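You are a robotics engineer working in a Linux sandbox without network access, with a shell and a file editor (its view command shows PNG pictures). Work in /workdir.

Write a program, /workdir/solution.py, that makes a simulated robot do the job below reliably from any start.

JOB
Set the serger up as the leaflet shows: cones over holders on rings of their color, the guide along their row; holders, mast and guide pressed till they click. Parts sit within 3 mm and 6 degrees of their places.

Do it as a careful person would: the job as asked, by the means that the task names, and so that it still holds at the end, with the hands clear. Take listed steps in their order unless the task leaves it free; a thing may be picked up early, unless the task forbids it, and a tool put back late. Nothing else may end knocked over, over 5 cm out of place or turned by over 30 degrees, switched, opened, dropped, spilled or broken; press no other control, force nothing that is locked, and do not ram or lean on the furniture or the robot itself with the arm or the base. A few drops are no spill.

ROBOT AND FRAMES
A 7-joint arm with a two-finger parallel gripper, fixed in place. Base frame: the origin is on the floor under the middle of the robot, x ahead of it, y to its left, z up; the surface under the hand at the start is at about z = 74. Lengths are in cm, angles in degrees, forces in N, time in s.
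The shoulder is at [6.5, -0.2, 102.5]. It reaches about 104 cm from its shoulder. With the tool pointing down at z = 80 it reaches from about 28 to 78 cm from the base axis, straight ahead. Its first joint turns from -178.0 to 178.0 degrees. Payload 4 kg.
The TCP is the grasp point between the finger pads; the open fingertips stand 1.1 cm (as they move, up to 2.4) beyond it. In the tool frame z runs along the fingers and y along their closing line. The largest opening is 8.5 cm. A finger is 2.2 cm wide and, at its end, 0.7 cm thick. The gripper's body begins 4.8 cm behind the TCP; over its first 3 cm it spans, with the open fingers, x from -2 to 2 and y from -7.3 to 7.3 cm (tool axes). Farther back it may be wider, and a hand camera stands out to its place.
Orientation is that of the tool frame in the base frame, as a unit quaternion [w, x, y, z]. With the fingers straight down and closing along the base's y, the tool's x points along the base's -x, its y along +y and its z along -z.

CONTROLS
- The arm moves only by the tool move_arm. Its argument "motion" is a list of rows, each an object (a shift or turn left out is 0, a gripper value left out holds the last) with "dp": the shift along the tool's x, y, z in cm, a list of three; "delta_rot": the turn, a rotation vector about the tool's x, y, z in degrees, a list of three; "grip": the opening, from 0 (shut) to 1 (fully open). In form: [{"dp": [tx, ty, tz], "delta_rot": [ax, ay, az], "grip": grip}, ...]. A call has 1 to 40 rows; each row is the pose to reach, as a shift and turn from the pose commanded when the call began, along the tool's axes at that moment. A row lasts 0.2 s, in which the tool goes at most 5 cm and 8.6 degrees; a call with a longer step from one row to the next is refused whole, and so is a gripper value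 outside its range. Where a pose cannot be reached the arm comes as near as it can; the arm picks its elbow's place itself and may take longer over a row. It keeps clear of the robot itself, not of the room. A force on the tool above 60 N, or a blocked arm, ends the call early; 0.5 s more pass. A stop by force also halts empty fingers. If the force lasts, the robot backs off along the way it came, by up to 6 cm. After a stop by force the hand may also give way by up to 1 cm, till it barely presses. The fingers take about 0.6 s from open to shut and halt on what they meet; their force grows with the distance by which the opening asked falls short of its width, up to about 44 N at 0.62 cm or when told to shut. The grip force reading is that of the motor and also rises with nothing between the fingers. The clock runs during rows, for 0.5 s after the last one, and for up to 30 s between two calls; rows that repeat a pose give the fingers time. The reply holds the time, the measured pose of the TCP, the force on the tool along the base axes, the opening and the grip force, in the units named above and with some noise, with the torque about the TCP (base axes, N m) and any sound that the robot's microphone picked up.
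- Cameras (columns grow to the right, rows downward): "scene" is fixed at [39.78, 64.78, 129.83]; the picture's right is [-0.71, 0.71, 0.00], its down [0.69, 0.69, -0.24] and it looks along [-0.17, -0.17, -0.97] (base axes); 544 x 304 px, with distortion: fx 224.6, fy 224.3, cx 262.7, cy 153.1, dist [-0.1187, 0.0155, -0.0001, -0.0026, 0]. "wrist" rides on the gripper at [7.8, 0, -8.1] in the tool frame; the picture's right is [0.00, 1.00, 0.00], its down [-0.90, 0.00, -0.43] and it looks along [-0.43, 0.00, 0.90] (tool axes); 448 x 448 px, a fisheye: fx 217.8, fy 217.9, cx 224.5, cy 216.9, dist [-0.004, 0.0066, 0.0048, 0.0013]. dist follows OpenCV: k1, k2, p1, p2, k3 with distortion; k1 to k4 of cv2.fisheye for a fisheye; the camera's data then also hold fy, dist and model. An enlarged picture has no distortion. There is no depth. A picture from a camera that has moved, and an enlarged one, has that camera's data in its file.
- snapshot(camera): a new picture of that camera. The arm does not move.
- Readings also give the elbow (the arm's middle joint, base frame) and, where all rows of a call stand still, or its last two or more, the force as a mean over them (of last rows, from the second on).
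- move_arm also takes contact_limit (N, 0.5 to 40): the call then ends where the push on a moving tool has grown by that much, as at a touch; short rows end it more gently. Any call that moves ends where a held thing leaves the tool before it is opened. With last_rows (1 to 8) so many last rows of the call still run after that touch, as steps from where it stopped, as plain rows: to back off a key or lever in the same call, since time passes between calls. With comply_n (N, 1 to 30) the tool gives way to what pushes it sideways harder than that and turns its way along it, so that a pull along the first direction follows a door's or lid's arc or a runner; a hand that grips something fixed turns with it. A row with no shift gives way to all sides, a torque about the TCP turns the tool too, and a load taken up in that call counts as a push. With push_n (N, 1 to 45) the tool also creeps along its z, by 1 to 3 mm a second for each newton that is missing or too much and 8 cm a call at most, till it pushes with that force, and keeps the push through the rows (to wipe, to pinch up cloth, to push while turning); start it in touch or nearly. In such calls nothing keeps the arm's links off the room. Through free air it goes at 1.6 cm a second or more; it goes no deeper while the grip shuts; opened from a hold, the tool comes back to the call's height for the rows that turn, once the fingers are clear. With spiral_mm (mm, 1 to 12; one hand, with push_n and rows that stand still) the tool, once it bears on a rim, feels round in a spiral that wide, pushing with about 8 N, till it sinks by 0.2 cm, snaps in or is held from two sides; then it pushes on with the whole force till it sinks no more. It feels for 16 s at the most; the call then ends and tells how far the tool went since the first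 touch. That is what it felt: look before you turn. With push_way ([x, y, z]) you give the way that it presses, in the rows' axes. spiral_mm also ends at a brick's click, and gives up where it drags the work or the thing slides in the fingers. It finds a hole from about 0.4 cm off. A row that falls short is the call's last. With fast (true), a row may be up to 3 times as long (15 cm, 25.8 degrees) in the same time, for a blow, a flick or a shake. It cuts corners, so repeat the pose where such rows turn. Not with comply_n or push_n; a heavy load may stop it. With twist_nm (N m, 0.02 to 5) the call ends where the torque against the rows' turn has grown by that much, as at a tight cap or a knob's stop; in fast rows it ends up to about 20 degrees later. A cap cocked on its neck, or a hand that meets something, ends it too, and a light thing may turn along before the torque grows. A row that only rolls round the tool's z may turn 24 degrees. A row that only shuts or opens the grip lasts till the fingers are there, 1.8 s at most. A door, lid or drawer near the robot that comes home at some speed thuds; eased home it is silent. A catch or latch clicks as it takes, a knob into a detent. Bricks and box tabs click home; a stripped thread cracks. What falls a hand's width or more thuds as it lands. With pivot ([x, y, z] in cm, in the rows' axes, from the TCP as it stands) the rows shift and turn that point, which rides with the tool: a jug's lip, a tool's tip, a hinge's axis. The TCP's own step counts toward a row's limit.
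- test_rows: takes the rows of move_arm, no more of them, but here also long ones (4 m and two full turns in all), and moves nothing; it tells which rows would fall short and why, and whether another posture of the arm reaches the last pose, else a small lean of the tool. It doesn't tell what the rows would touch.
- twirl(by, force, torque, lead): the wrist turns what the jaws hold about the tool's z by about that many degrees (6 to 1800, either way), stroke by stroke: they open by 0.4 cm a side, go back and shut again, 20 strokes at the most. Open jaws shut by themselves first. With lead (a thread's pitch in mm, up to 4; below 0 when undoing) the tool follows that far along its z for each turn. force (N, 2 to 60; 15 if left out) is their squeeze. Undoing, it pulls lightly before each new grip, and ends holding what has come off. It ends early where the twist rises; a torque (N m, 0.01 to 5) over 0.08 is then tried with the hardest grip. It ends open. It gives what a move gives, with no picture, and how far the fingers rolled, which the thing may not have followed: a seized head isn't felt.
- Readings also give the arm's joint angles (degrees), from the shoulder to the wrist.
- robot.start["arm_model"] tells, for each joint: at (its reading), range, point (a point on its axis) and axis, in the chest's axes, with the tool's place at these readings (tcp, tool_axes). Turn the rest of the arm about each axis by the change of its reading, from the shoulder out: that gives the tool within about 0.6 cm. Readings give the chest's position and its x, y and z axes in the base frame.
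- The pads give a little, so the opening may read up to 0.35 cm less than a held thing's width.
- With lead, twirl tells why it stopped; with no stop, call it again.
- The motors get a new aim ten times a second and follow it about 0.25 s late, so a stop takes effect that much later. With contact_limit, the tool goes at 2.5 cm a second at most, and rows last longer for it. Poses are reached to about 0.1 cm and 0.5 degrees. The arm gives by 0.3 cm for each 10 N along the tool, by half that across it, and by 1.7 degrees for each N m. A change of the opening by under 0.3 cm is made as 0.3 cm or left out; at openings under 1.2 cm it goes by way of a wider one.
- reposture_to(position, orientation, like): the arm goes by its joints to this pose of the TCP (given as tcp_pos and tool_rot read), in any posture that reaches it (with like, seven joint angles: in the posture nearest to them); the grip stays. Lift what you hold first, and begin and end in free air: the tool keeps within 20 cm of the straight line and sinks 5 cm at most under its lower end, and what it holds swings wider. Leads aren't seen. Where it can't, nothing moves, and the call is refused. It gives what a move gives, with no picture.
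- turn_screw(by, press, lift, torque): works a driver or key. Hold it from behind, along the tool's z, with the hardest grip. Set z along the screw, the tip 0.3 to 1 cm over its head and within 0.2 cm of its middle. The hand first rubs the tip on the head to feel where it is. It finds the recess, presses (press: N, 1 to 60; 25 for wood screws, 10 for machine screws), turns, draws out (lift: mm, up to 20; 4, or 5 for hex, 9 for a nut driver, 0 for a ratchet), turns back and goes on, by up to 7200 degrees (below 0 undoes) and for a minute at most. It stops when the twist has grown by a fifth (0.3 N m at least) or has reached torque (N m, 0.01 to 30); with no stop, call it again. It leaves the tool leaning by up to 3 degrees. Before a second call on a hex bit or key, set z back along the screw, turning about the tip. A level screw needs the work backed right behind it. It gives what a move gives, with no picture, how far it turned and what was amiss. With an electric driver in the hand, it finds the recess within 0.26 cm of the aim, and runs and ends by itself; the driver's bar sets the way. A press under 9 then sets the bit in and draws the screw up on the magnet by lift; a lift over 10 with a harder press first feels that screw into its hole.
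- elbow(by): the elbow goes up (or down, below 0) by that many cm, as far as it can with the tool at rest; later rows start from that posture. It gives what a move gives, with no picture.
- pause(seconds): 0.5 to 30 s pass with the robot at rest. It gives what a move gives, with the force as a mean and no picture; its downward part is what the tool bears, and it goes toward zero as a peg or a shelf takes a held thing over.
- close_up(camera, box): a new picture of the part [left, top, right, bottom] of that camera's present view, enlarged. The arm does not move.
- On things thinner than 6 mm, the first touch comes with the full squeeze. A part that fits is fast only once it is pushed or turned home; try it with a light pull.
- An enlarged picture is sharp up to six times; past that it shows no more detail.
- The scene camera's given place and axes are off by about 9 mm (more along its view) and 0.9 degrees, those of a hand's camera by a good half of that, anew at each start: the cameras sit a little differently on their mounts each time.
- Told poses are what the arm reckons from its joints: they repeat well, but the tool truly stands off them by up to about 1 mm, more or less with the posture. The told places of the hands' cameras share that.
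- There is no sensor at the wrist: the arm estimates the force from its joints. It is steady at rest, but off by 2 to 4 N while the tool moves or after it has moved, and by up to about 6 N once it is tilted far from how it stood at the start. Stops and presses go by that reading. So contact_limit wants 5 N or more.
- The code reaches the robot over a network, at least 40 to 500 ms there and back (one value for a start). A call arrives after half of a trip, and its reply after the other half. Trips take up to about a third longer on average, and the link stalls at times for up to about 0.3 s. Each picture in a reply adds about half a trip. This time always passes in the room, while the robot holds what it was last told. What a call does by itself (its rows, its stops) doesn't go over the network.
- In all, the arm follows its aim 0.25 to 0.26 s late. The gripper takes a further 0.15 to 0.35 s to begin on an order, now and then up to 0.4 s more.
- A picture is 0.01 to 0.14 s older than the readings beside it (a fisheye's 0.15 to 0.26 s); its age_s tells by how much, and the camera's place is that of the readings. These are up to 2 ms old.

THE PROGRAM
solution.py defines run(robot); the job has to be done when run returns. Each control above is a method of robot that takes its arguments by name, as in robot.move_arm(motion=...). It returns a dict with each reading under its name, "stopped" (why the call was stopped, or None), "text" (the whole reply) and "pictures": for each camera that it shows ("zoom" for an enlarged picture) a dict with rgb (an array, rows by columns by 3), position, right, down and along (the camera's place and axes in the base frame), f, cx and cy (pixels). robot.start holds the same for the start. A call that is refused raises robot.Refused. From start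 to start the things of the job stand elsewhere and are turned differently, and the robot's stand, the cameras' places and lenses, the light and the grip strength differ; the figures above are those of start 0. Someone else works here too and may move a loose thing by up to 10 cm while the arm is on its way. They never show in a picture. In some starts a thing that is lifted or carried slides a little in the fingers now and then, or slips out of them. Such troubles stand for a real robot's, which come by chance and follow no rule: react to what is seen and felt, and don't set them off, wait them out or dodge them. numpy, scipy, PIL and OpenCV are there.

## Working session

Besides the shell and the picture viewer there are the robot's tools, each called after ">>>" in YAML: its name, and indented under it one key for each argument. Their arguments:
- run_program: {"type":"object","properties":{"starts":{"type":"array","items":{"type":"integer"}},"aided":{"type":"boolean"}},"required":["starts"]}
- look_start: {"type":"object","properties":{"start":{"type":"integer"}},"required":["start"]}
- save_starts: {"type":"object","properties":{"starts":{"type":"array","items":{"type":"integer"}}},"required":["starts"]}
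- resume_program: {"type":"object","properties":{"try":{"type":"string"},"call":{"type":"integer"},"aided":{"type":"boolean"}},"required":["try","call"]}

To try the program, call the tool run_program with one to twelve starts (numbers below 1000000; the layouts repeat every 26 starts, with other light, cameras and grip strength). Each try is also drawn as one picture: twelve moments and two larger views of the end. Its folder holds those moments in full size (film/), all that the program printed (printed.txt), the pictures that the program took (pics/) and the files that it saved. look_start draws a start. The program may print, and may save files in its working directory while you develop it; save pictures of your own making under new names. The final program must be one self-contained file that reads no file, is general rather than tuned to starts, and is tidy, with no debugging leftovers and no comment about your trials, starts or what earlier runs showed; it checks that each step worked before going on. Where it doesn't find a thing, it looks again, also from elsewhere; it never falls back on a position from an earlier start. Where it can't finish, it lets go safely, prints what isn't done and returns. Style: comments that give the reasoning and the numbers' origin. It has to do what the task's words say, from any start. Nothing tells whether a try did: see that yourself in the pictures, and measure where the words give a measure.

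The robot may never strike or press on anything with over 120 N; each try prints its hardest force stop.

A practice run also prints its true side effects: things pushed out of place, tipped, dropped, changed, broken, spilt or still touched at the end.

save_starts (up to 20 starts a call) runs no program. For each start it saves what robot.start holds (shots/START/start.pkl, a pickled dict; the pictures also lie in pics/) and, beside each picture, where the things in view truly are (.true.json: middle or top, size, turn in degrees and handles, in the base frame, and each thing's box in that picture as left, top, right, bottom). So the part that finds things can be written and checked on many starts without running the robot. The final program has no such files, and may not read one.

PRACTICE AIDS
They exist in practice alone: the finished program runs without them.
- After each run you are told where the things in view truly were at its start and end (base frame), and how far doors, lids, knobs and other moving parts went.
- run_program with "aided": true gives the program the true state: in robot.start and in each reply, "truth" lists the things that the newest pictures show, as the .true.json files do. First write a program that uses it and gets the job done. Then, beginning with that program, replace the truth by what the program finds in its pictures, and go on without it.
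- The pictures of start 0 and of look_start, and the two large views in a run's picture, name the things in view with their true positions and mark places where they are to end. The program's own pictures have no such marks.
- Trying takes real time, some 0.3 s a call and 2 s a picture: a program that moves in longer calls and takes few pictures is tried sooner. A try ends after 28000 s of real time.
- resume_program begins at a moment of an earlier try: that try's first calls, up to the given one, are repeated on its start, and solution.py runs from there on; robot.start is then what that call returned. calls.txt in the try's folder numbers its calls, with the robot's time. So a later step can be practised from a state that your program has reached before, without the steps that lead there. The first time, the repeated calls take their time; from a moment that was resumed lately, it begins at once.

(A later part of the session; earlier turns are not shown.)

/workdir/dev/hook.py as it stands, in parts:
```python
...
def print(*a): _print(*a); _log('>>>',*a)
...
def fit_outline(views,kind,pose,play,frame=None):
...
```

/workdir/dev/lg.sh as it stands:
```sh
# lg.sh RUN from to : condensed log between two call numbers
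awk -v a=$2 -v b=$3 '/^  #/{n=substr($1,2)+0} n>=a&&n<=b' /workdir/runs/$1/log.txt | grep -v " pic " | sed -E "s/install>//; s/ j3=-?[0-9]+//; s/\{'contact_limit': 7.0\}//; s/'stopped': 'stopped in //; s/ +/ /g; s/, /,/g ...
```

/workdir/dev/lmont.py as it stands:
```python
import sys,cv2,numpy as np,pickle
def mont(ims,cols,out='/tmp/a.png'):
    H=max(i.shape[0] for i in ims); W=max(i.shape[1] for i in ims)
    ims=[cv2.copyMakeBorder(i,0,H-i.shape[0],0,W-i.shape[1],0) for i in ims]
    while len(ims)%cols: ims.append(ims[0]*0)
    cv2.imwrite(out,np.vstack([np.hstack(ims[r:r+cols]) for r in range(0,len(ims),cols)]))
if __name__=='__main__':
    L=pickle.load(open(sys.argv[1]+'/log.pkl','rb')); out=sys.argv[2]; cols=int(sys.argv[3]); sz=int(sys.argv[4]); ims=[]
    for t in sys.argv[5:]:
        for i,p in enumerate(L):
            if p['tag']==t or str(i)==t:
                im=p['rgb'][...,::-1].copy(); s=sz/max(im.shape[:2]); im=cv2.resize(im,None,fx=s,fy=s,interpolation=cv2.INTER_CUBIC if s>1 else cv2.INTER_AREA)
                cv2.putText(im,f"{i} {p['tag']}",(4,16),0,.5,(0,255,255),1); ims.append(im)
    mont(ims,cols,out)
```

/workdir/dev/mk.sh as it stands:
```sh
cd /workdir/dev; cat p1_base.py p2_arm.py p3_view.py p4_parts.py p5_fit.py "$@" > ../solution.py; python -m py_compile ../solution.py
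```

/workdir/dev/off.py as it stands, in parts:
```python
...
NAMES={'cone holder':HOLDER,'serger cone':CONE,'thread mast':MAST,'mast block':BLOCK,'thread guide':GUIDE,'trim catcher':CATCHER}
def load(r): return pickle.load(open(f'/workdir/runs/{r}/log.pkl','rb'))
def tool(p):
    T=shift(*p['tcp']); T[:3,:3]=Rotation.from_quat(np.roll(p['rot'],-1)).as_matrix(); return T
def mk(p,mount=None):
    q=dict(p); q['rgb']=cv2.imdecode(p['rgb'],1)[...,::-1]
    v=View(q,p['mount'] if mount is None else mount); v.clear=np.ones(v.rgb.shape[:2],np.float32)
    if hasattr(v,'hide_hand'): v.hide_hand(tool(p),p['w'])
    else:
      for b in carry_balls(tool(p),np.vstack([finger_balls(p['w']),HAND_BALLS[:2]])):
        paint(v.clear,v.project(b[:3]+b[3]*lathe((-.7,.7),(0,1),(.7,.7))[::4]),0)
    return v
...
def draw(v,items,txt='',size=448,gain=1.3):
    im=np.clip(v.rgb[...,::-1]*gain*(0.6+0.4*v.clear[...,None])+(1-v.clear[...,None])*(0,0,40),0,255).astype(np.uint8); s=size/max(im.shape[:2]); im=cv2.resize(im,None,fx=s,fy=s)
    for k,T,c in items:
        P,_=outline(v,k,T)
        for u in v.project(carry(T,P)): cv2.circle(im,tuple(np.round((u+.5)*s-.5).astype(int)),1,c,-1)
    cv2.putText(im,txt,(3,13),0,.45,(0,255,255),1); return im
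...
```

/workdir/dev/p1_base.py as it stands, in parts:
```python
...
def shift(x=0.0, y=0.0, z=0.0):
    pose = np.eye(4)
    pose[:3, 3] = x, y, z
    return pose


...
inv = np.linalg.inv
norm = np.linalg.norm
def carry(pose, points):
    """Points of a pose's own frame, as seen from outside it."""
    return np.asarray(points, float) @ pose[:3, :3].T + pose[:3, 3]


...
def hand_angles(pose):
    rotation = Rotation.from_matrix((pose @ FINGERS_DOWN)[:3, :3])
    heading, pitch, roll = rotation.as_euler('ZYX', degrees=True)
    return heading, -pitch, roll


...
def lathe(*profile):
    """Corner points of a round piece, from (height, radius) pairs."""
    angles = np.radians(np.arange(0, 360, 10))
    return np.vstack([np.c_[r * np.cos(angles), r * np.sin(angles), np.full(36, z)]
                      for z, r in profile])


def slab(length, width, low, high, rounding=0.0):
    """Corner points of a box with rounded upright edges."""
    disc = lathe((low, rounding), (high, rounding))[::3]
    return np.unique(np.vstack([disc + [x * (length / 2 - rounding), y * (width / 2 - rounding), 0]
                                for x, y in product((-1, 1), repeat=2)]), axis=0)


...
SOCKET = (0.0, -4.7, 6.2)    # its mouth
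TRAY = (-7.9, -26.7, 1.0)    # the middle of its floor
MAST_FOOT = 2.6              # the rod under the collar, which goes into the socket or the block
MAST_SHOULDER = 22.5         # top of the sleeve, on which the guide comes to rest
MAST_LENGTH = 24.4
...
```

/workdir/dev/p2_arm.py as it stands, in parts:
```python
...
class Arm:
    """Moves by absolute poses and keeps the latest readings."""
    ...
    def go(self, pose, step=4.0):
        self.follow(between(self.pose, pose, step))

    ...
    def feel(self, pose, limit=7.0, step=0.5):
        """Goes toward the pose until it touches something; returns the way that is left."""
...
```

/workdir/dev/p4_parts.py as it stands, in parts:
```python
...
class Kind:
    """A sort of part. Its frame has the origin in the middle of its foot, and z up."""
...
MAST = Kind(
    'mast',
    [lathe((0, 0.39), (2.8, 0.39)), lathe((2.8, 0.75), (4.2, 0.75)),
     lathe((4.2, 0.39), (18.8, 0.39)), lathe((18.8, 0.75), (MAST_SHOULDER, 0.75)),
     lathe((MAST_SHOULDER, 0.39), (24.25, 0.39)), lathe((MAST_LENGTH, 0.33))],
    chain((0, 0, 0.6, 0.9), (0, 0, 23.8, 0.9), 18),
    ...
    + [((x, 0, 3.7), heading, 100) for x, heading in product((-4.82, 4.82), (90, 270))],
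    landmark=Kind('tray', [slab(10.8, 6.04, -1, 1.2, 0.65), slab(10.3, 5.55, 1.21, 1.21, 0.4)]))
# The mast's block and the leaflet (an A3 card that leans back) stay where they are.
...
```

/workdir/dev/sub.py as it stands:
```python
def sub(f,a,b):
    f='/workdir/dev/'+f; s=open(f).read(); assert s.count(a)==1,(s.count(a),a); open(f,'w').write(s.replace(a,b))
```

```bash
cd /workdir; grep -n "lower>feel" runs/023_start48/log.txt | cut -c1-120; cat > dev/x4.py <<'E'

def run(robot):
    arm=Arm(robot); p0=arm.pose.copy()
    for d in ((0,0),(1,0),(-1,0),(0,0),(0,1),(0,-1)):
        arm.feel(shift(d[0]*1,d[1]*1,0.15)@p0,limit=5,step=.1)
        r=robot.snapshot(camera='wrist')
        print(d,arm.pose[:3,3],arm.force,[(t['centre'],t['yaw'],t['tilt']) for t in r['truth'] if 'serger cone' in t['name'] and t['centre'][2]>82])
        arm.go(shift(z=.15)@p0,step=.3)
E
sh dev/mk.sh x4.py
cat > dev/t4.py <<'E'
from off import *
import glob
D=[]
for r in sorted(glob.glob('/workdir/runs/023*')):
    for p in load(r.split('/')[-1]):
        for a in p.get('args',[]):
            if a[0]=='tray' and 'check' not in p['tag'] and a[5]>0.5:
                v=mk(p); hsv=cv2.cvtColor(v.rgb/255,cv2.COLOR_RGB2HSV); m=(hsv[...,0]>180)&(hsv[...,0]<230)&(hsv[...,1]>.2)
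                v.clear*=1-cv2.dilate(np.float32(m),np.ones((5,5))); D.append((v,a[4]))
print(len(D))
x=np.array([10.8,6.04,-.3,1.2,10.3,5.55])
def sc(x):
    K=Kind('t',[slab(x[0],x[1],x[2],x[3],.65),slab(x[4],x[5],x[3]+.01,x[3]+.01,.4)])
    return np.mean([fit_outline([v],K,T,(.4,.4,0,0,0,1))[1] for v,T in D])
b=sc(x); print(b)
for st in (.15,.07):
  for k in range(6):
    for s in (1,-1):
        while True:
            y=x.copy(); y[k]+=s*st; c=sc(y)
            if c>b+.002: x,b=y,c
            else: break
  print(x,b)
E
cd dev; python t4.py
```

```text
85:  #60 107s install>seat>lower>feel p[68.01, 21.38, 84.74] a[30.7, -5.9, -0.8] F[-1.3, 1.4, 0.0] w2.32 f39 j3=-15 {'co
139:  #97 156s install>seat>lower>feel p[60.2, 21.32, 84.83] a[45.4, -0.1, 0.0] F[0.6, 2.0, 1.6] w2.24 f39 j3=-20 {'cont
190:  #131 202s install>seat>lower>feel p[52.54, 21.24, 84.8] a[44.8, -0.3, 0.1] F[-0.3, 1.0, 1.5] w2.4 f39 j3=-20 {'con
241:  #165 248s install>seat>lower>feel p[44.71, 21.08, 84.22] a[31.0, 10.2, 0.0] F[0.4, 3.2, -0.1] w2.36 f39 j3=-16 {'c
304:  #207 306s install>seat>lower>feel p[59.89, 21.32, 85.91] a[-29.7, 10.2, -0.1] F[-1.1, 1.4, 3.7] w4.84 f38 j3=-3 {'
351:  #236 347s install>seat>lower>feel p[52.0, 21.13, 86.05] a[0.4, 20.3, 0.2] F[-2.5, 2.5, 5.6] w5.0 f39 j3=1 {'contac
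401:  #268 387s install>seat>lower>feel p[45.07, 21.14, 85.87] a[30.5, 0.2, -0.4] F[-1.7, -0.2, 4.3] w5.04 f38 j3=-9 {'c
451:  #300 428s install>seat>lower>feel p[67.72, 21.21, 85.8] a[45.6, 0.1, -0.0] F[-0.3, 2.1, 2.7] w5.04 f39 j3=-9 {'con
505:  #336 470s install>seat>lower>feel p[56.09, 16.85, 99.72] a[-74.5, 30.4, 0.3] F[0.8, 1.4, -1.1] w1.48 f39 j3=27 {'c
558:  #370 517s install>seat>lower>feel p[56.45, 15.93, 98.04] a[105.9, -0.9, -0.1] F[-0.4, 1.8, 5.7] w1.48 f39 j3=6 {'c
609:  #404 564s install>seat>lower>feel p[56.27, 16.54, 104.13] a[90.2, -0.0, -0.3] F[-0.8, 0.2, 2.7] w2.2 f38 j3=3 {'co
659:  #437 620s install>seat>lower>feel p[43.54, -6.49, 80.16] a[-87.4, -20.3, 2.4] F[-2.1, 2.3, 3.9] w0.28 f34 j3=39 {'
707:  #465 658s install>seat>lower>feel p[43.46, -6.3, 80.0] a[-87.6, -21.1, 2.1] F[-1.5, 3.6, 6.6] w0.28 f34 j3=37 {'co
759:  #497 700s install>seat>lower>feel p[43.81, -6.38, 80.07] a[91.1, 30.2, -1.3] F[-2.5, 3.0, 5.5] w0.32 f34 j3=119 {'
816:  #534 748s install>seat>lower>feel p[53.17, -6.47, 80.36] a[-91.6, -19.4, -2.1] F[-0.8, 1.4, 3.6] w0.28 f33 j3=38 {
864:  #562 786s install>seat>lower>feel p[43.81, -6.26, 80.07] a[91.1, 30.2, -1.3] F[-2.2, 4.2, 6.3] w0.32 f34 j3=115 {'
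914:  #592 826s install>seat>lower>feel p[53.3, -6.26, 80.33] a[-89.9, -20.0, -4.0] F[-2.7, 1.2, 6.8] w0.28 f34 j3=40 {'
11
0.80196863045805
[10.8   6.04 -0.3   1.2  10.3   5.55] 0.80196863045805
[10.8   6.04 -0.3   1.13 10.3   5.48] 0.8239705346638613
```

>>> resume_program:
  try: "023_start48"
  call: 207
  aided: true

```text
start 48: the program ran to its end; ended at 323 s after 18 calls; force stops 0; side effects: sg cone green is still touched; picture: runs/025_start48/film.png
truly, at the start (base frame, cm): serger cone middle [49.5, 35.2, 79.6], turned -158.0 degrees; serger cone middle [48.2, 62.9, 79.6], turned 152.0 degrees; serger cone middle [70.0, 29.6, 79.6], turned -44.0 degrees; serger cone middle [37.1, 30.6, 79.6], turned -151.0 degrees; trim catcher middle [69.2, -24.9, 76.5], turned 30.0 degrees; cone holder middle [58.8, 43.0, 76.0], turned -140.0 degrees; cone holder middle [46.6, 47.2, 76.0], turned -70.0 degrees; cone holder middle [58.5, 27.2, 76.0], turned -79.0 degrees; cone holder middle [70.9, 39.8, 76.0], turned 22.0 degrees; thread mast middle [64.2, 53.9, 87.0], turned -85.0 degrees; thread guide middle [60.8, -12.5, 75.2], turned -3.0 degrees
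truly, at the end (base frame, cm): serger cone middle [49.5, 35.2, 79.6], turned -158.0 degrees; serger cone middle [48.2, 62.9, 79.6], turned 152.0 degrees; serger cone middle [60.1, 21.0, 83.0], turned -104.0 degrees; serger cone middle [44.2, 29.9, 79.6], turned -153.0 degrees; trim catcher middle [69.2, -24.9, 76.5], turned 30.0 degrees; cone holder middle [52.5, 21.0, 79.2], turned -141.0 degrees; cone holder middle [67.7, 21.0, 79.2], turned -127.0 degrees; cone holder middle [44.9, 21.0, 79.2], turned 20.0 degrees; thread mast middle [64.2, 53.9, 87.0], turned -85.0 degrees; thread guide middle [60.8, -12.5, 75.2], turned -3.0 degrees; mast block middle [64.2, 53.9, 75.7], turned -85.0 degrees; leaflet middle [94.1, 47.5, 87.3], turned -98.0 degrees
(0, 0) [59.9  21.34 85.89] [-1.   1.8  1.9] [([60.1, 21.1, 82.8], -104.0, 0)]
(1, 0) [60.12 21.29 86.07] [-0.6 -0.5  0.6] [([60.3, 21.1, 83.0], -103.0, 0)]
(-1, 0) [59.64 21.34 86.04] [0.9 1.2 0.1] [([59.9, 21.1, 83.0], -104.0, 1)]
(0, 0) [59.86 21.4  86.07] [-0.6  0.1 -0.9] [([60.1, 21.2, 83.0], -104.0, 0)]
(0, 1) [59.88 21.51 85.96] [-0.2  0.1 -0.8] [([60.1, 21.3, 82.9], -104.0, 0)]
(0, -1) [59.96 20.94 86.09] [-0.5  2.2  0.6] [([60.1, 20.7, 83.0], -104.0, 0)]
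```

```bash
cd /workdir/dev; cat > sl2.py <<'E'
from off import *
import glob
NM={'holder':'cone holder','cone':'serger cone','mast':'thread mast','guide':'thread guide','trim catcher':'trim catcher'}
for r in sorted(sum([glob.glob(f'/workdir/runs/{a}*') for a in sys.argv[1:]],[])):
    try: L=load(r.split('/')[-1])
    except Exception: continue
    prev=None
    for i,p in enumerate(L):
        A=[a for a in p.get('args',[]) if a[3] is not None and 'tumbled' not in p['tag']]
        if not A or A[0][0] not in NM: continue
        if i+1<len(L) and L[i+1]['tag']==p['tag'] and A[0][6]==2: continue
        K=NAMES[NM[A[0][0]]]; c=np.vstack(K.pieces); c=(c.min(0)+c.max(0))/2
        ts=[t for t in p['truth'] or [] if t['name']==NM[A[0][0]]]
        if not ts: continue
        g=carry(A[0][1],c); t=min(ts,key=lambda t:norm(g-t['centre'])); T=inv(tool(p)); loc=carry(T,t['centre'])
        if 'pick' in p['tag'] or 'take' in p['tag']: prev=carry(T,g)
        d=loc-prev if prev is not None else loc*0
        if norm(d)>0.35 and not p['tag'].endswith(('seat>measure_hold>look',)): print(r[-11:],i,p['tag'][-34:],A[0][0],d,'tilt',t['tilt'],[round(a[5],2) for a in A])
        prev=loc
E
python sl2.py 020 021 022 023 | sed 's/np.float64//g'
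```

```text
/020_start0 38 install>put>measure_hold>look holder [-0.29 -0.05 -0.69] tilt 0 [(0.71), (0.46)]
/020_start0 46 install>put>measure_hold>look holder [ 0.15 -0.01  0.73] tilt 0 [(0.84), (0.82)]
/020_start0 112 install>put>measure_hold>look cone [-0.45  0.1   0.23] tilt 0 [(0.75), (0.74)]
/020_start0 126 install>put>measure_hold>look mast [-2.44  0.02  5.75] tilt 0 [(0.75), (0.73)]
/020_start0 141 install>put>measure_hold>look guide [ 3.13 -0.14 -6.37] tilt 0 [(0.61), (0.59)]
/020_start0 153 install>put>measure_hold>look trim catcher [ 0.48 -4.66  0.27] tilt 2 [(0.72), (0.73)]
/020_start1 123 install>put>measure_hold>look mast [ 0.05 -0.08  5.86] tilt 1 [(0.72), (0.72)]
/020_start1 138 install>put>measure_hold>look guide [ 0.07  0.01 -6.45] tilt 0 [(0.73), (0.71)]
/020_start1 150 install>put>measure_hold>look trim catcher [-1.06 -2.34  0.12] tilt 2 [(0.85), (0.85)]
/020_start2 35 install>put>measure_hold>look holder [-0.36 -0.01 -0.6 ] tilt 0 [(0.76), (0.48)]
/020_start2 42 install>put>measure_hold>look holder [0.45 0.01 0.62] tilt 3 [(0.77), (0.6)]
/020_start2 57 install>put>measure_hold>look holder [-0.17 -0.01 -0.79] tilt 0 [(0.72), (0.37)]
/020_start2 64 install>put>measure_hold>look holder [-0.02 -0.01  1.01] tilt 0 [(0.81), (0.8)]
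/020_start2 68 install>put>measure_hold>look holder [-0.06  0.01 -0.42] tilt 0 [(0.76), (0.74)]
/020_start2 86 install>put>measure_hold>look cone [ 0.34  0.08 -0.32] tilt 0 [(0.73), (0.72)]
/020_start2 109 install>put>measure_hold>look cone [-0.97  0.08  0.16] tilt 0 [(0.74), (0.73)]
/020_start2 123 install>put>measure_hold>look mast [-0.32  0.02  5.43] tilt 0 [(0.77), (0.77)]
/020_start2 138 install>put>measure_hold>look guide [ 1.9   0.07 -5.81] tilt 1 [(0.64), (0.62)]
/020_start2 150 install>put>measure_hold>look trim catcher [-0.18 -4.71 -0.3 ] tilt 2 [(0.77), (0.81)]
/020_start3 38 install>put>measure_hold>look holder [-0.38  0.03 -0.7 ] tilt 0 [(0.74), (0.28)]
/020_start3 45 install>put>measure_hold>look holder [ 0.08 -0.05  0.6 ] tilt 0 [(0.79), (0.77)]
/020_start3 60 install>put>measure_hold>look holder [-0.09  0.02 -0.5 ] tilt 0 [(0.73), (0.5)]
/020_start3 67 install>put>measure_hold>look holder [-0.05  0.03  0.45] tilt 0 [(0.77), (0.76)]
/020_start3 71 install>put>measure_hold>look holder [-0.2  -0.07 -0.8 ] tilt 0 [(0.71), (0.3)]
/020_start3 78 install>put>measure_hold>look cone [0.13 0.05 0.78] tilt 0 [(0.74), (0.74)]
/020_start3 100 install>put>measure_hold>look cone [-0.51  0.02  0.08] tilt 0 [(0.73), (0.7)]
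/020_start3 111 install>put>measure_hold>look cone [ 0.58  0.01 -0.13] tilt 0 [(0.73), (0.72)]
/020_start3 125 install>put>measure_hold>look mast [-3.03 -0.02  5.66] tilt 0 [(0.73), (0.75)]
/020_start3 140 install>put>measure_hold>look guide [ 3.08 -0.04 -6.16] tilt 0 [(0.7), (0.69)]
/020_start3 152 install>put>measure_hold>look trim catcher [ 0.37 -4.89  0.25] tilt 2 [(0.72), (0.71)]
/020_start4 34 install>put>measure_hold>look holder [-0.25  0.09 -0.41] tilt 0 [(0.72), (0.68)]
/020_start4 41 install>put>measure_hold>look holder [0.27 0.   0.35] tilt 0 [(0.8), (0.79)]
/020_start4 45 install>put>measure_hold>look holder [-0.06  0.02 -0.4 ] tilt 0 [(0.67), (0.65)]
/020_start4 52 install>put>measure_hold>look holder [ 0.06 -0.    0.44] tilt 0 [(0.84), (0.8)]
/020_start4 56 install>put>measure_hold>look holder [-0.18  0.05 -0.66] tilt 0 [(0.8), (0.51)]
/020_start4 63 install>put>measure_hold>look holder [ 0.23 -0.05  0.83] tilt 0 [(0.77), (0.75)]
/020_start4 74 install>put>measure_hold>look cone [-0.43 -0.05  0.43] tilt 0 [(0.74), (0.72)]
/020_start4 85 install>put>measure_hold>look cone [ 0.47 -0.   -0.21] tilt 0 [(0.75), (0.73)]
/020_start4 123 install>put>measure_hold>look mast [-2.97 -0.07  5.61] tilt 0 [(0.76), (0.75)]
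/020_start5 33 install>put>measure_hold>look holder [-0.18  0.02 -0.33] tilt 0 [(0.71), (0.59)]
/020_start5 40 install>put>measure_hold>look holder [-0.28 -0.01  0.47] tilt 0 [(0.77), (0.77)]
/020_start5 51 install>put>measure_hold>look holder [0.5  0.06 0.03] tilt 0 [(0.81), (0.79)]
/020_start5 66 install>put>measure_hold>look holder [-0.07 -0.01 -0.36] tilt 0 [(0.73), (0.69)]
/020_start5 73 install>put>measure_hold>look cone [-0.57 -0.    0.36] tilt 0 [(0.73), (0.73)]
/020_start5 84 install>put>measure_hold>look cone [ 0.86  0.07 -0.21] tilt 0 [(0.74), (0.71)]
/020_start5 107 install>put>measure_hold>look cone [-0.07 -0.01  0.59] tilt 0 [(0.79), (0.49)]
/020_start5 120 install>put>measure_hold>look mast [-1.66  0.02  5.37] tilt 0 [(0.74), (0.71)]
/020_start5 135 install>put>measure_hold>look guide [ 1.75 -0.04 -6.49] tilt 0 [(0.63), (0.61)]
/020_start5 147 install>put>measure_hold>look trim catcher [ 0.57 -4.73  0.19] tilt 2 [(0.75), (0.78)]
/020_start8 57 install>put>measure_hold>look holder [-0.18  0.04 -0.73] tilt 0 [(0.78), (0.43)]
/020_start8 64 install>put>measure_hold>look holder [ 0.15 -0.04  0.71] tilt 0 [(0.82), (0.81)]
/020_start8 97 install>put>measure_hold>look cone [-0.57 -0.06  0.04] tilt 0 [(0.78), (0.79)]
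/020_start8 114 install>put>measure_hold>look cone [ 0.59  0.03 -0.15] tilt 0 [(0.76), (0.77)]
/020_start8 130 install>put>measure_hold>look mast [-4.3   0.02  5.19] tilt 0 [(0.58), (0.59)]
021_start10 44 install>put>measure_hold>look holder [-0.55  0.07  0.33] tilt 0 [(0.77), (0.76)]
021_start10 48 install>put>measure_hold>look holder [-0.21  0.08 -0.46] tilt 1 [(0.71), (0.53)]
021_start10 55 install>put>measure_hold>look holder [ 0.83 -0.04  0.28] tilt 0 [(0.76), (0.75)]
021_start10 77 install>put>measure_hold>look cone [ 0.25  0.02 -0.3 ] tilt 0 [(0.72), (0.72)]
021_start10 124 install>put>measure_hold>look mast [-3.04  0.02  5.73] tilt 0 [(0.72), (0.72)]
021_start10 139 install>put>measure_hold>look guide [ 3.23 -0.02 -6.21] tilt 0 [(0.65), (0.65)]
021_start10 151 install>put>measure_hold>look trim catcher [-1.09 -2.38  0.21] tilt 2 [(0.88), (0.89)]
021_start11 64 install>put>measure_hold>look holder [-0.19 -0.02 -0.4 ] tilt 0 [(0.75), (0.7)]
021_start11 71 install>put>measure_hold>look holder [0.39 0.07 0.51] tilt 0 [(0.8), (0.8)]
021_start11 129 install>put>measure_hold>look mast [-2.83  0.05  5.65] tilt 0 [(0.72), (0.7)]
021_start11 144 install>put>measure_hold>look guide [ 2.93 -0.01 -6.27] tilt 1 [(0.7), (0.68)]
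021_start11 156 install>put>measure_hold>look trim catcher [ 0.66 -4.7   0.44] tilt 2 [(0.72), (0.82)]
021_start13 88 install>put>measure_hold>look cone [-0.53  0.03  0.1 ] tilt 0 [(0.74), (0.73)]
021_start13 99 install>put>measure_hold>look cone [ 0.57  0.05 -0.18] tilt 0 [(0.76), (0.77)]
021_start13 124 install>put>measure_hold>look mast [-2.92 -0.04  5.61] tilt 1 [(0.77), (0.78)]
021_start13 139 install>put>measure_hold>look guide [ 3.01  0.02 -6.11] tilt 0 [(0.71), (0.7)]
021_start13 151 install>put>measure_hold>look trim catcher [ 0.51 -4.82  0.23] tilt 2 [(0.79), (0.78)]
021_start14 61 install>put>measure_hold>look holder [ 1.03 -0.07  0.1 ] tilt 0 [(0.79), (0.77)]
021_start14 65 install>put>measure_hold>look holder [-0.25  0.01 -0.77] tilt 0 [(0.72), (0.41)]
021_start14 74 install>put>measure_hold>look holder [ 0.2  -0.07  0.77] tilt 0 [(0.8), (0.79)]
021_start14 78 install>put>measure_hold>look holder [-0.21  0.01 -0.68] tilt 0 [(0.72), (0.49)]
021_start14 85 install>put>measure_hold>look holder [ 0.17 -0.02  0.68] tilt 0 [(0.84), (0.81)]
021_start14 118 install>put>measure_hold>look cone [-0.56 -0.05  0.33] tilt 0 [(0.76), (0.74)]
021_start14 129 install>put>measure_hold>look cone [ 0.56 -0.02 -0.39] tilt 0 [(0.78), (0.77)]
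021_start14 143 install>put>measure_hold>look mast [-3.05 -0.07  5.72] tilt 1 [(0.72), (0.73)]
021_start14 158 install>put>measure_hold>look guide [ 2.86  0.16 -6.04] tilt 0 [(0.71), (0.7)]
021_start14 176 install>put>measure_hold>look trim catcher [-0.78  4.76  0.24] tilt 2 [(0.79), (0.76)]
021_start15 81 install>put>measure_hold>look holder [0.28 0.05 0.23] tilt 0 [(0.79), (0.77)]
021_start15 110 install>put>measure_hold>look holder [-0.24 -0.02 -0.44] tilt 0 [(0.71), (0.64)]
021_start15 118 install>put>measure_hold>look holder [ 0.27 -0.05  0.54] tilt 0 [(0.85), (0.82)]
021_start15 122 install>put>measure_hold>look holder [-0.16  0.01 -0.47] tilt 0 [(0.71), (0.53)]
021_start15 129 install>put>measure_hold>look cone [ 0.06 -0.03  0.34] tilt 0 [(0.74), (0.73)]
021_start15 176 install>put>measure_hold>look mast [-1.55  0.01  5.78] tilt 1 [(0.74), (0.74)]
021_start15 191 install>put>measure_hold>look guide [ 1.85 -0.1  -6.29] tilt 0 [(0.71), (0.69)]
021_start15 203 install>put>measure_hold>look trim catcher [-0.72  4.85  0.23] tilt 2 [(0.76), (0.76)]
021_start16 41 install>put>measure_hold>look holder [ 0.53 -0.07 -0.1 ] tilt 0 [(0.81), (0.78)]
021_start16 84 install>put>measure_hold>look cone [ 0.01 -0.01  0.74] tilt 0 [(0.78), (0.55)]
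021_start16 94 install>put>measure_hold>look cone [ 0.04  0.03 -0.71] tilt 0 [(0.74), (0.73)]
021_start16 130 install>put>measure_hold>look mast [-3.03  0.02  5.64] tilt 1 [(0.74), (0.73)]
021_start16 145 install>put>measure_hold>look guide [ 3.11 -0.03 -6.18] tilt 0 [(0.66), (0.66)]
021_start16 157 install>put>measure_hold>look trim catcher [ 0.45 -4.7   0.32] tilt 2 [(0.82), (0.75)]
021_start17 58 install>put>measure_hold>look holder [-0.21 -0.03 -0.82] tilt 0 [(0.74), (0.44)]
021_start17 65 install>put>measure_hold>look holder [0.16 0.03 0.78] tilt 0 [(0.84), (0.82)]
021_start17 69 install>put>measure_hold>look holder [-0.14 -0.01 -0.61] tilt 0 [(0.75), (0.5)]
021_start17 76 install>put>measure_hold>look cone [0.25 0.05 0.51] tilt 0 [(0.75), (0.76)]
021_start17 117 install>put>measure_hold>look cone [0.01 0.08 0.37] tilt 0 [(0.78), (0.47)]
021_start17 130 install>put>measure_hold>look mast [-4.53  0.07  5.  ] tilt 0 [(0.62), (0.59)]
021_start17 145 install>put>measure_hold>look guide [ 4.8   0.03 -5.8 ] tilt 0 [(0.65), (0.66)]
021_start17 157 install>put>measure_hold>look trim catcher [0.42 4.68 0.12] tilt 2 [(0.81), (0.82)]
021_start18 123 install>put>measure_hold>look mast [-2.91  0.02  5.72] tilt 0 [(0.76), (0.75)]
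021_start18 128 install>put>measure_hold>look mast [ 0.12  0.08 -0.55] tilt 0 [(0.75), (0.67)]
021_start18 138 install>put>measure_hold>look guide [ 2.96 -0.14 -5.66] tilt 0 [(0.67), (0.68)]
021_start18 150 install>put>measure_hold>look trim catcher [ 0.45 -4.8   0.33] tilt 2 [(0.85), (0.77)]
021_start19 34 install>put>measure_hold>look holder [-0.34  0.01 -0.7 ] tilt 0 [(0.74), (0.52)]
021_start19 41 install>put>measure_hold>look holder [ 0.41 -0.02  0.8 ] tilt 0 [(0.82), (0.76)]
021_start19 121 install>put>measure_hold>look mast [-3.91  0.03  4.96] tilt 0 [(0.65), (0.61)]
021_start19 138 install>put>measure_hold>look guide [ 4.6  -0.07 -5.48] tilt 0 [(0.72), (0.7)]
/021_start8 56 install>put>measure_hold>look holder [-0.2  -0.01 -0.63] tilt 1 [(0.78), (0.49)]
/021_start8 63 install>put>measure_hold>look holder [ 0.12 -0.03  0.77] tilt 0 [(0.82), (0.8)]
/021_start8 96 install>put>measure_hold>look cone [-0.56  0.04  0.21] tilt 0 [(0.77), (0.77)]
/021_start8 107 install>put>measure_hold>look cone [ 0.51  0.05 -0.23] tilt 0 [(0.76), (0.75)]
/021_start8 121 install>put>measure_hold>look mast [-4.21  0.02  5.03] tilt 0 [(0.67), (0.63)]
/021_start8 136 install>put>measure_hold>look guide [ 4.2  -0.03 -5.52] tilt 0 [(0.66), (0.65)]
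/021_start8 148 install>put>measure_hold>look trim catcher [0.63 4.65 0.4 ] tilt 2 [(0.76), (0.77)]
/021_start9 58 install>put>measure_hold>look holder [-0.22  0.04 -0.79] tilt 0 [(0.74), (0.45)]
/021_start9 72 install>put>measure_hold>look holder [0.18 0.04 0.81] tilt 0 [(0.85), (0.82)]
/021_start9 76 install>put>measure_hold>look holder [-0.18  0.02 -0.81] tilt 0 [(0.78), (0.56)]
/021_start9 83 install>put>measure_hold>look holder [0.27 0.06 0.88] tilt 0 [(0.8), (0.8)]
/021_start9 87 install>put>measure_hold>look holder [-0.07 -0.02 -0.44] tilt 0 [(0.76), (0.55)]
/021_start9 138 install>put>measure_hold>look cone [-0.53 -0.02  0.07] tilt 0 [(0.72), (0.71)]
/021_start9 152 install>put>measure_hold>look mast [-0.84 -0.14  5.86] tilt 0 [(0.73), (0.74)]
/021_start9 167 install>put>measure_hold>look guide [ 1.5   0.08 -6.34] tilt 0 [(0.66), (0.66)]
/021_start9 179 install>put>measure_hold>look trim catcher [0.53 4.8  0.24] tilt 2 [(0.81), (0.78)]
022_start19 300 install>pick>measure_hold>look cone [-0.08 -0.01  0.52] tilt 95 [(0.37), (0.79), (0.78)]
022_start20 95 install>pick>measure_hold>look cone [-0.1   0.05  0.58] tilt 0 [(0.5), (0.79), (0.79)]
023_start23 30 >seat>carry_over>measure_hold>look holder [ 0.01 -0.14 -0.57] tilt 1 [(0.72), (0.86), (0.85)]
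023_start23 165 >seat>carry_over>measure_hold>look trim catcher [ 0.3  -0.05  0.93] tilt 2 [(0.38), (0.7), (0.71)]
023_start48 141 install>pick>measure_hold>look mast [ 0.52 -0.07 -0.87] tilt 0 [(0.57), (0.76), (0.75)]
023_start48 170 install>pick>measure_hold>look trim catcher [-0.35  0.01  0.13] tilt 2 [(0.75), (0.82), (0.83)]
023_start48 206 install>pick>measure_hold>look trim catcher [-0.16  0.16  0.34] tilt 4 [(0.6), (0.76), (0.73)]
023_start48 230 install>pick>measure_hold>look trim catcher [-0.22  0.15  0.35] tilt 4 [(0.74), (0.73), (0.78)]
```

```bash
cd /workdir/dev; cat > t5.py <<'E'
from off import *
L=load('023_start48'); ims=[]
for i in (130,131,145,146):
    p=L[i]; v=mk(p); A=p['args']; ims.append(draw(v,[(MAST,A[0][4],(0,255,0)),(MAST,A[2][4],(0,0,255))],str(i),600))
mont(ims,2,'/tmp/a.png')
E
python t5.py
```

```text
(no output)
```

View /tmp/a.png

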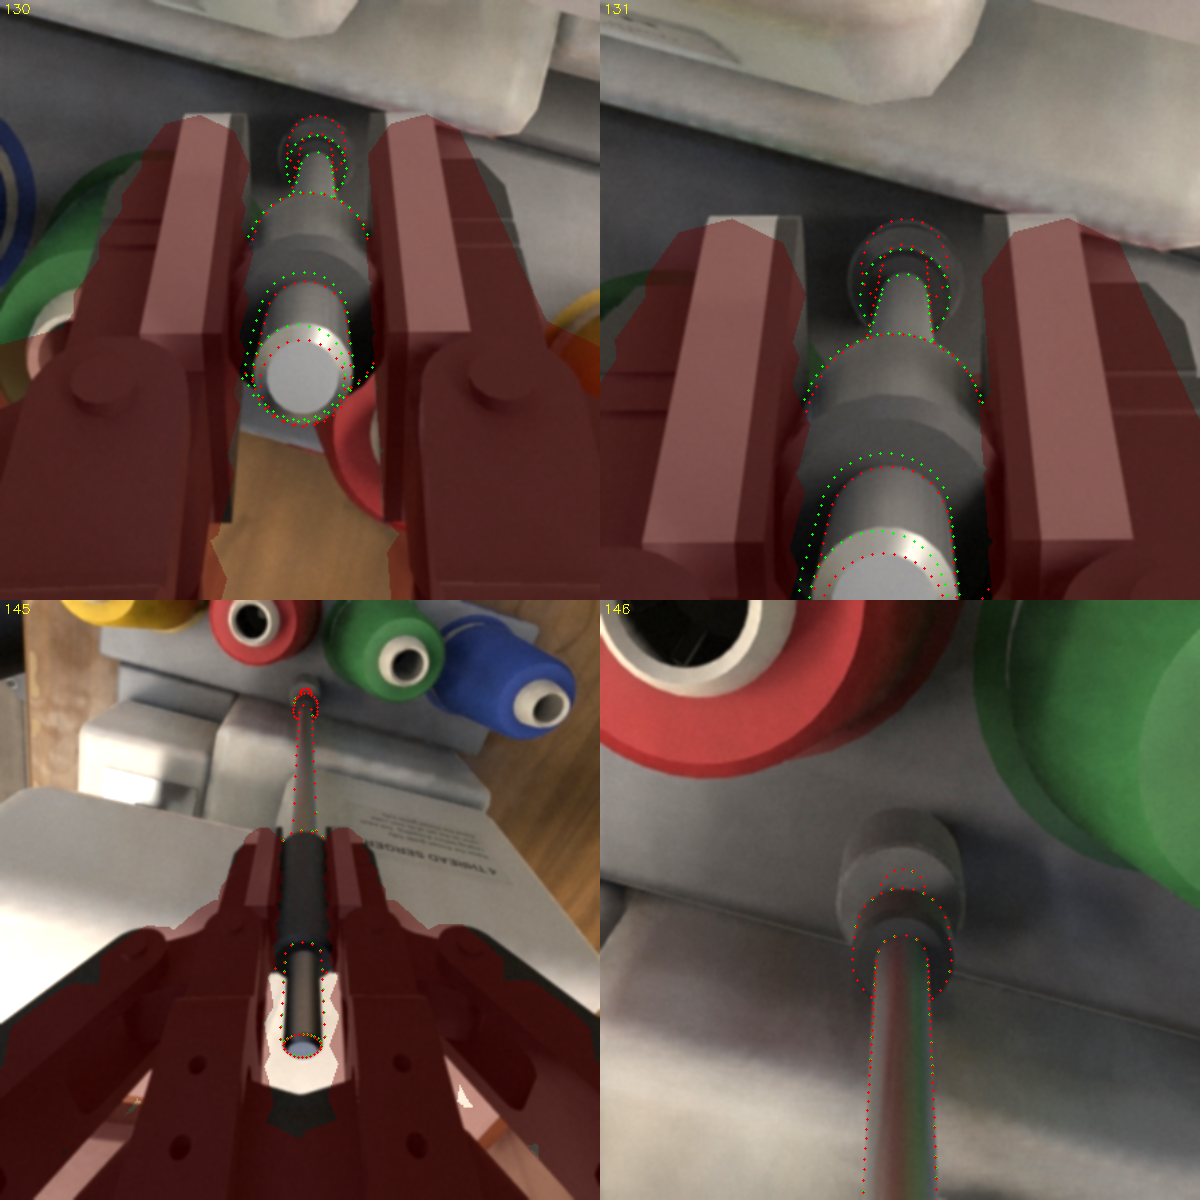

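```bash
cd /workdir/dev; cat > t6.py <<'E'
from off import *
import glob
from multiprocessing import Pool
cv2.setNumThreads(1)
D=[]
for r in sorted(glob.glob('/workdir/runs/02[013]*')):
    try: L=load(r.split('/')[-1])
    except: continue
    n=0
    for i,p in enumerate(L):
        A=p.get('args',[])
        if A and A[0][0]=='mast' and A[0][6]==2 and L[i+1]['tag']==p['tag'] and n<1:
            n+=1
            t=[t for t in p['truth'] if t['name']=='thread mast'][0]
            F=A[0][4].copy(); F[2,3]+=t['centre'][2]-carry(F,(0,0,12.2))[2]
            D.append(([mk(p),mk(L[i+1])],F,A[0][3],round(hand_angles(tool(p))[1])))
print(len(D),[d[3] for d in D])
def kind(x):
    rf,rc,c0,c1,rr,s0,s1,rs,rt,t1,rd=x
    return Kind('m',[lathe((0,rf),(c0,rf)),lathe((c0,rc),(c1,rc)),lathe((c1,rr),(s0,rr)),lathe((s0,rs),(s1,rs)),lathe((s1,rt),(t1,rt)),lathe((24.4,rd))])
def one(a):
    x,i=a; v,T,fr,_=D[i]; return fit_outline(v,kind(x),T,(.15,.15,0.03,.5,.5,0),fr)[1]
x=np.array([.39,.75,2.8,4.2,.39,18.8,22.5,.75,.36,24.25,.27])
with Pool(4) as P:
  sc=lambda x:np.mean(P.map(one,[(x,i) for i in range(len(D))]))
  b=sc(x); print(b)
  for f in (1,.5):
    for k,st in enumerate((.03,.03,.2,.2,.02,.15,.15,.02,.02,.1,.02)):
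      for s in (1,-1):
        ok=False
        while True:
            y=x.copy(); y[k]+=s*st*f; c=sc(y)
            if c>b+.001: x,b,ok=y,c,True
            else: break
        if ok: break
    print(np.round(x,3).tolist(),b,flush=True)
E
nproc; OMP_NUM_THREADS=1 timeout 560 python t6.py
```

```text
2Traceback (most recent call last):
  File "/workdir/dev/t6.py", line 12, in <module>
    if A and A[0][0]=='mast' and A[0][6]==2 and L[i+1]['tag']==p['tag'] and n<1:
                                                ~^^^^^
IndexError: list index out of range
```

```bash
cd /workdir/dev; sed -i "s/if A and A\[0\]\[0\]=='mast' and/if n<1 and A and A[0][0]=='mast' and/; s/Pool(4)/Pool(2)/; s/^print(len(D)/D=D[::2]; print(len(D)/" t6.py; OMP_NUM_THREADS=1 timeout 570 python t6.py
```

```text
12 [20, 10, 20, 30, 20, 20, 20, 20, 30, 10, 20, 10]
0.7303171897458816
[0.42, 0.78, 3.0, 4.4, 0.39, 18.65, 22.5, 0.75, 0.34, 24.25, 0.27] 0.77348842972129
[0.42, 0.765, 3.0, 4.4, 0.39, 18.65, 22.5, 0.74, 0.35, 24.25, 0.27] 0.7837548287507404
```

```bash
cd /workdir/dev; python - <<'E'
from sub import sub
sub('p4_parts.py',"""    [lathe((0, 0.39), (2.8, 0.39)), lathe((2.8, 0.75), (4.2, 0.75)),
     lathe((4.2, 0.39), (18.8, 0.39)), lathe((18.8, 0.75), (MAST_SHOULDER, 0.75)),
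     lathe((MAST_SHOULDER, 0.39), (24.25, 0.39)), lathe((MAST_LENGTH, 0.33))],""","""    [lathe((0, 0.4), (2.9, 0.4)), lathe((2.9, 0.76), (4.3, 0.76)),
     lathe((4.3, 0.39), (18.65, 0.39)), lathe((18.65, 0.74), (MAST_SHOULDER, 0.74)),
     lathe((MAST_SHOULDER, 0.35), (24.25, 0.35)), lathe((MAST_LENGTH, 0.27))],""")
sub('p4_parts.py',"[slab(10.8, 6.04, -1, 1.2, 0.65), slab(10.3, 5.55, 1.21, 1.21, 0.4)]","[slab(10.8, 6.04, -0.3, 1.15, 0.65), slab(10.3, 5.5, 1.16, 1.16, 0.4)]")
sub('p1_base.py',"TRAY = (-7.9,","TRAY = (-8.0,")
E
cd ..; for r in runs/023_start{23,24,25,47}; do echo == $r; grep -B2 -A14 "slipped out" $r/log.txt | grep -vE " pic |hover|let_go" | sed -E "s/install>//; s/ j3=-?[0-9]+//; s/\{'contact_limit': 7.0\}//; s/ +/ /g; s/, /,/g; s/ F\[[^]]*\]//; s/moved.*truth/truth/" | cut -c1-140; done
```

```text
== runs/023_start23
 #147 256s pick>grip p[59.05,14.29,79.17] a[60.4,-0.1,-0.1] w2.32 f48 
 #148 258s pick>go p[59.06,14.28,85.15] a[60.4,0.1,-0.1] w0.0 f40 {'stopped': 'stopped in row 5: the held thing left the tool'}
>>> holder: it slipped out of the fingers
 fit holder 0.84 at [ 5.92 18.03 0. ] tilt 0.0 truth off [ 0.08 -0.08 0. ] tilt 0
 #155 270s pick>grip p[49.54,11.67,110.93] a[15.2,15.0,0.2] w4.0 f0 
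 #156 273s pick p[57.49,13.98,87.02] a[-14.9,0.0,-0.2] w4.0 f0 
 fit holder 0.81 at [ 5.94 18.01 0. ] tilt 0.0 truth off [ 0.1 -0.1 0. ] tilt 0
 #159 277s pick>feel p[57.41,14.03,82.01] a[-14.9,0.1,-0.1] w4.0 f0 
--
 fit cone 0.75 at [-3.18 23.47 5.99] tilt 0.3 truth off [ 0.21 0.07 -0.08] tilt 0
 #203 344s seat>carry_over p[61.2,0.43,93.39] a[42.5,0.1,0.2] w0.12 f3 {'stopped': 'stopped in row 8: the held thing left the tool'}
>>> blue cone: it slipped out of the fingers
 fit cone 0.85 at [ 7.19 10.37 0. ] tilt 0.0 truth off [ 0.13 -0.15 -0.07] tilt 0
 #210 356s pick>grip p[35.37,8.84,111.05] a[16.7,4.9,0.1] w6.53 f0 
 #211 359s pick p[38.43,9.81,94.08] a[14.9,0.1,-0.0] w6.53 f0 
 fit cone 0.85 at [-12.92 13.7 0. ] tilt 0.0 truth off [ 0.13 -0.04 -0.07] tilt 0
 #214 363s pick>feel p[38.54,9.72,89.08] a[14.8,0.1,-0.0] w6.53 f0 
== runs/023_start24
 fit cone 0.76 at [-12.38 31.51 5.98] tilt 0.2 truth off [ 0. 0.28 -0.09] tilt 0
 #241 368s seat>carry_over p[68.05,12.23,97.56] a[14.6,0.2,0.3] w0.16 f3 {'stopped': 'stopped in row 4: the held thing left the tool'}
>>> red cone: it slipped out of the fingers
 fit cone 0.85 at [-12. 31.64 0. ] tilt 0.0 truth off [-0.04 0.08 -0.07] tilt 0
 #248 378s pick>grip p[48.33,7.18,110.98] a[9.6,15.0,0.1] w6.53 f0 
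 #249 381s pick p[58.1,8.8,94.09] a[15.1,-0.0,-0.1] w6.53 f0 
 fit cone 0.83 at [-16.58 21.26 0. ] tilt 0.0 truth off [-0.04 0.21 -0.07] tilt 0
 #252 384s pick>feel p[58.04,9.07,89.1] a[15.1,-0.1,-0.1] w6.53 f0 
== runs/023_start25
 fit cone 0.77 at [-9.76 18.78 5.94] tilt 0.2 truth off [ 0.17 0.03 -0.13] tilt 0
 #195 345s seat>carry_over p[51.67,18.66,97.56] a[30.5,-0.4,-0.0] w0.0 f20 {'stopped': 'stopped in row 7: the held thing left the tool','hea
>>> blue cone: it slipped out of the fingers
 fit cone 0.87 at [-4.64 16.16 0. ] tilt 0.0 truth off [ 0.09 -0.05 -0.07] tilt 0
 #202 357s pick>grip p[48.03,21.1,110.99] a[26.8,14.9,0.1] w6.51 f0 
 #203 360s pick p[56.78,25.54,94.01] a[29.8,0.2,-0.1] w6.51 f0 
 fit cone 0.86 at [ 5.52 19.56 0. ] tilt 0.0 truth off [ 0.14 -0.01 -0.07] tilt 0
 #206 364s pick>feel p[56.83,25.55,89.1] a[29.8,-0.3,0.2] w6.51 f0 
== runs/023_start47
 #54 99s pick>grip p[27.55,-20.32,79.2] a[-45.2,-0.0,-0.0] w2.31 f43 
 #55 100s pick>go p[27.5,-20.33,85.18] a[-45.2,0.1,0.1] w0.0 f33 {'stopped': 'stopped in row 5: the held thing left the tool'}
>>> holder: it slipped out of the fingers
 fit holder 0.80 at [-17.95 -1.77 0. ] tilt 0.0 truth off [ 0.02 -0.01 0. ] tilt 0
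 #62 110s pick>grip p[34.22,-19.23,111.08] a[-34.3,15.1,-0.1] w3.93 f0 
 #63 114s pick p[42.51,-24.88,86.98] a[45.0,0.1,0.1] w3.93 f0 
 fit holder 0.81 at [-3.77 6.69 0. ] tilt 0.0 truth off [-0.06 0.09 0. ] tilt 0
 #66 117s pick>feel p[42.56,-24.6,81.95] a[44.9,-0.2,0.1] w3.93 f0 
```

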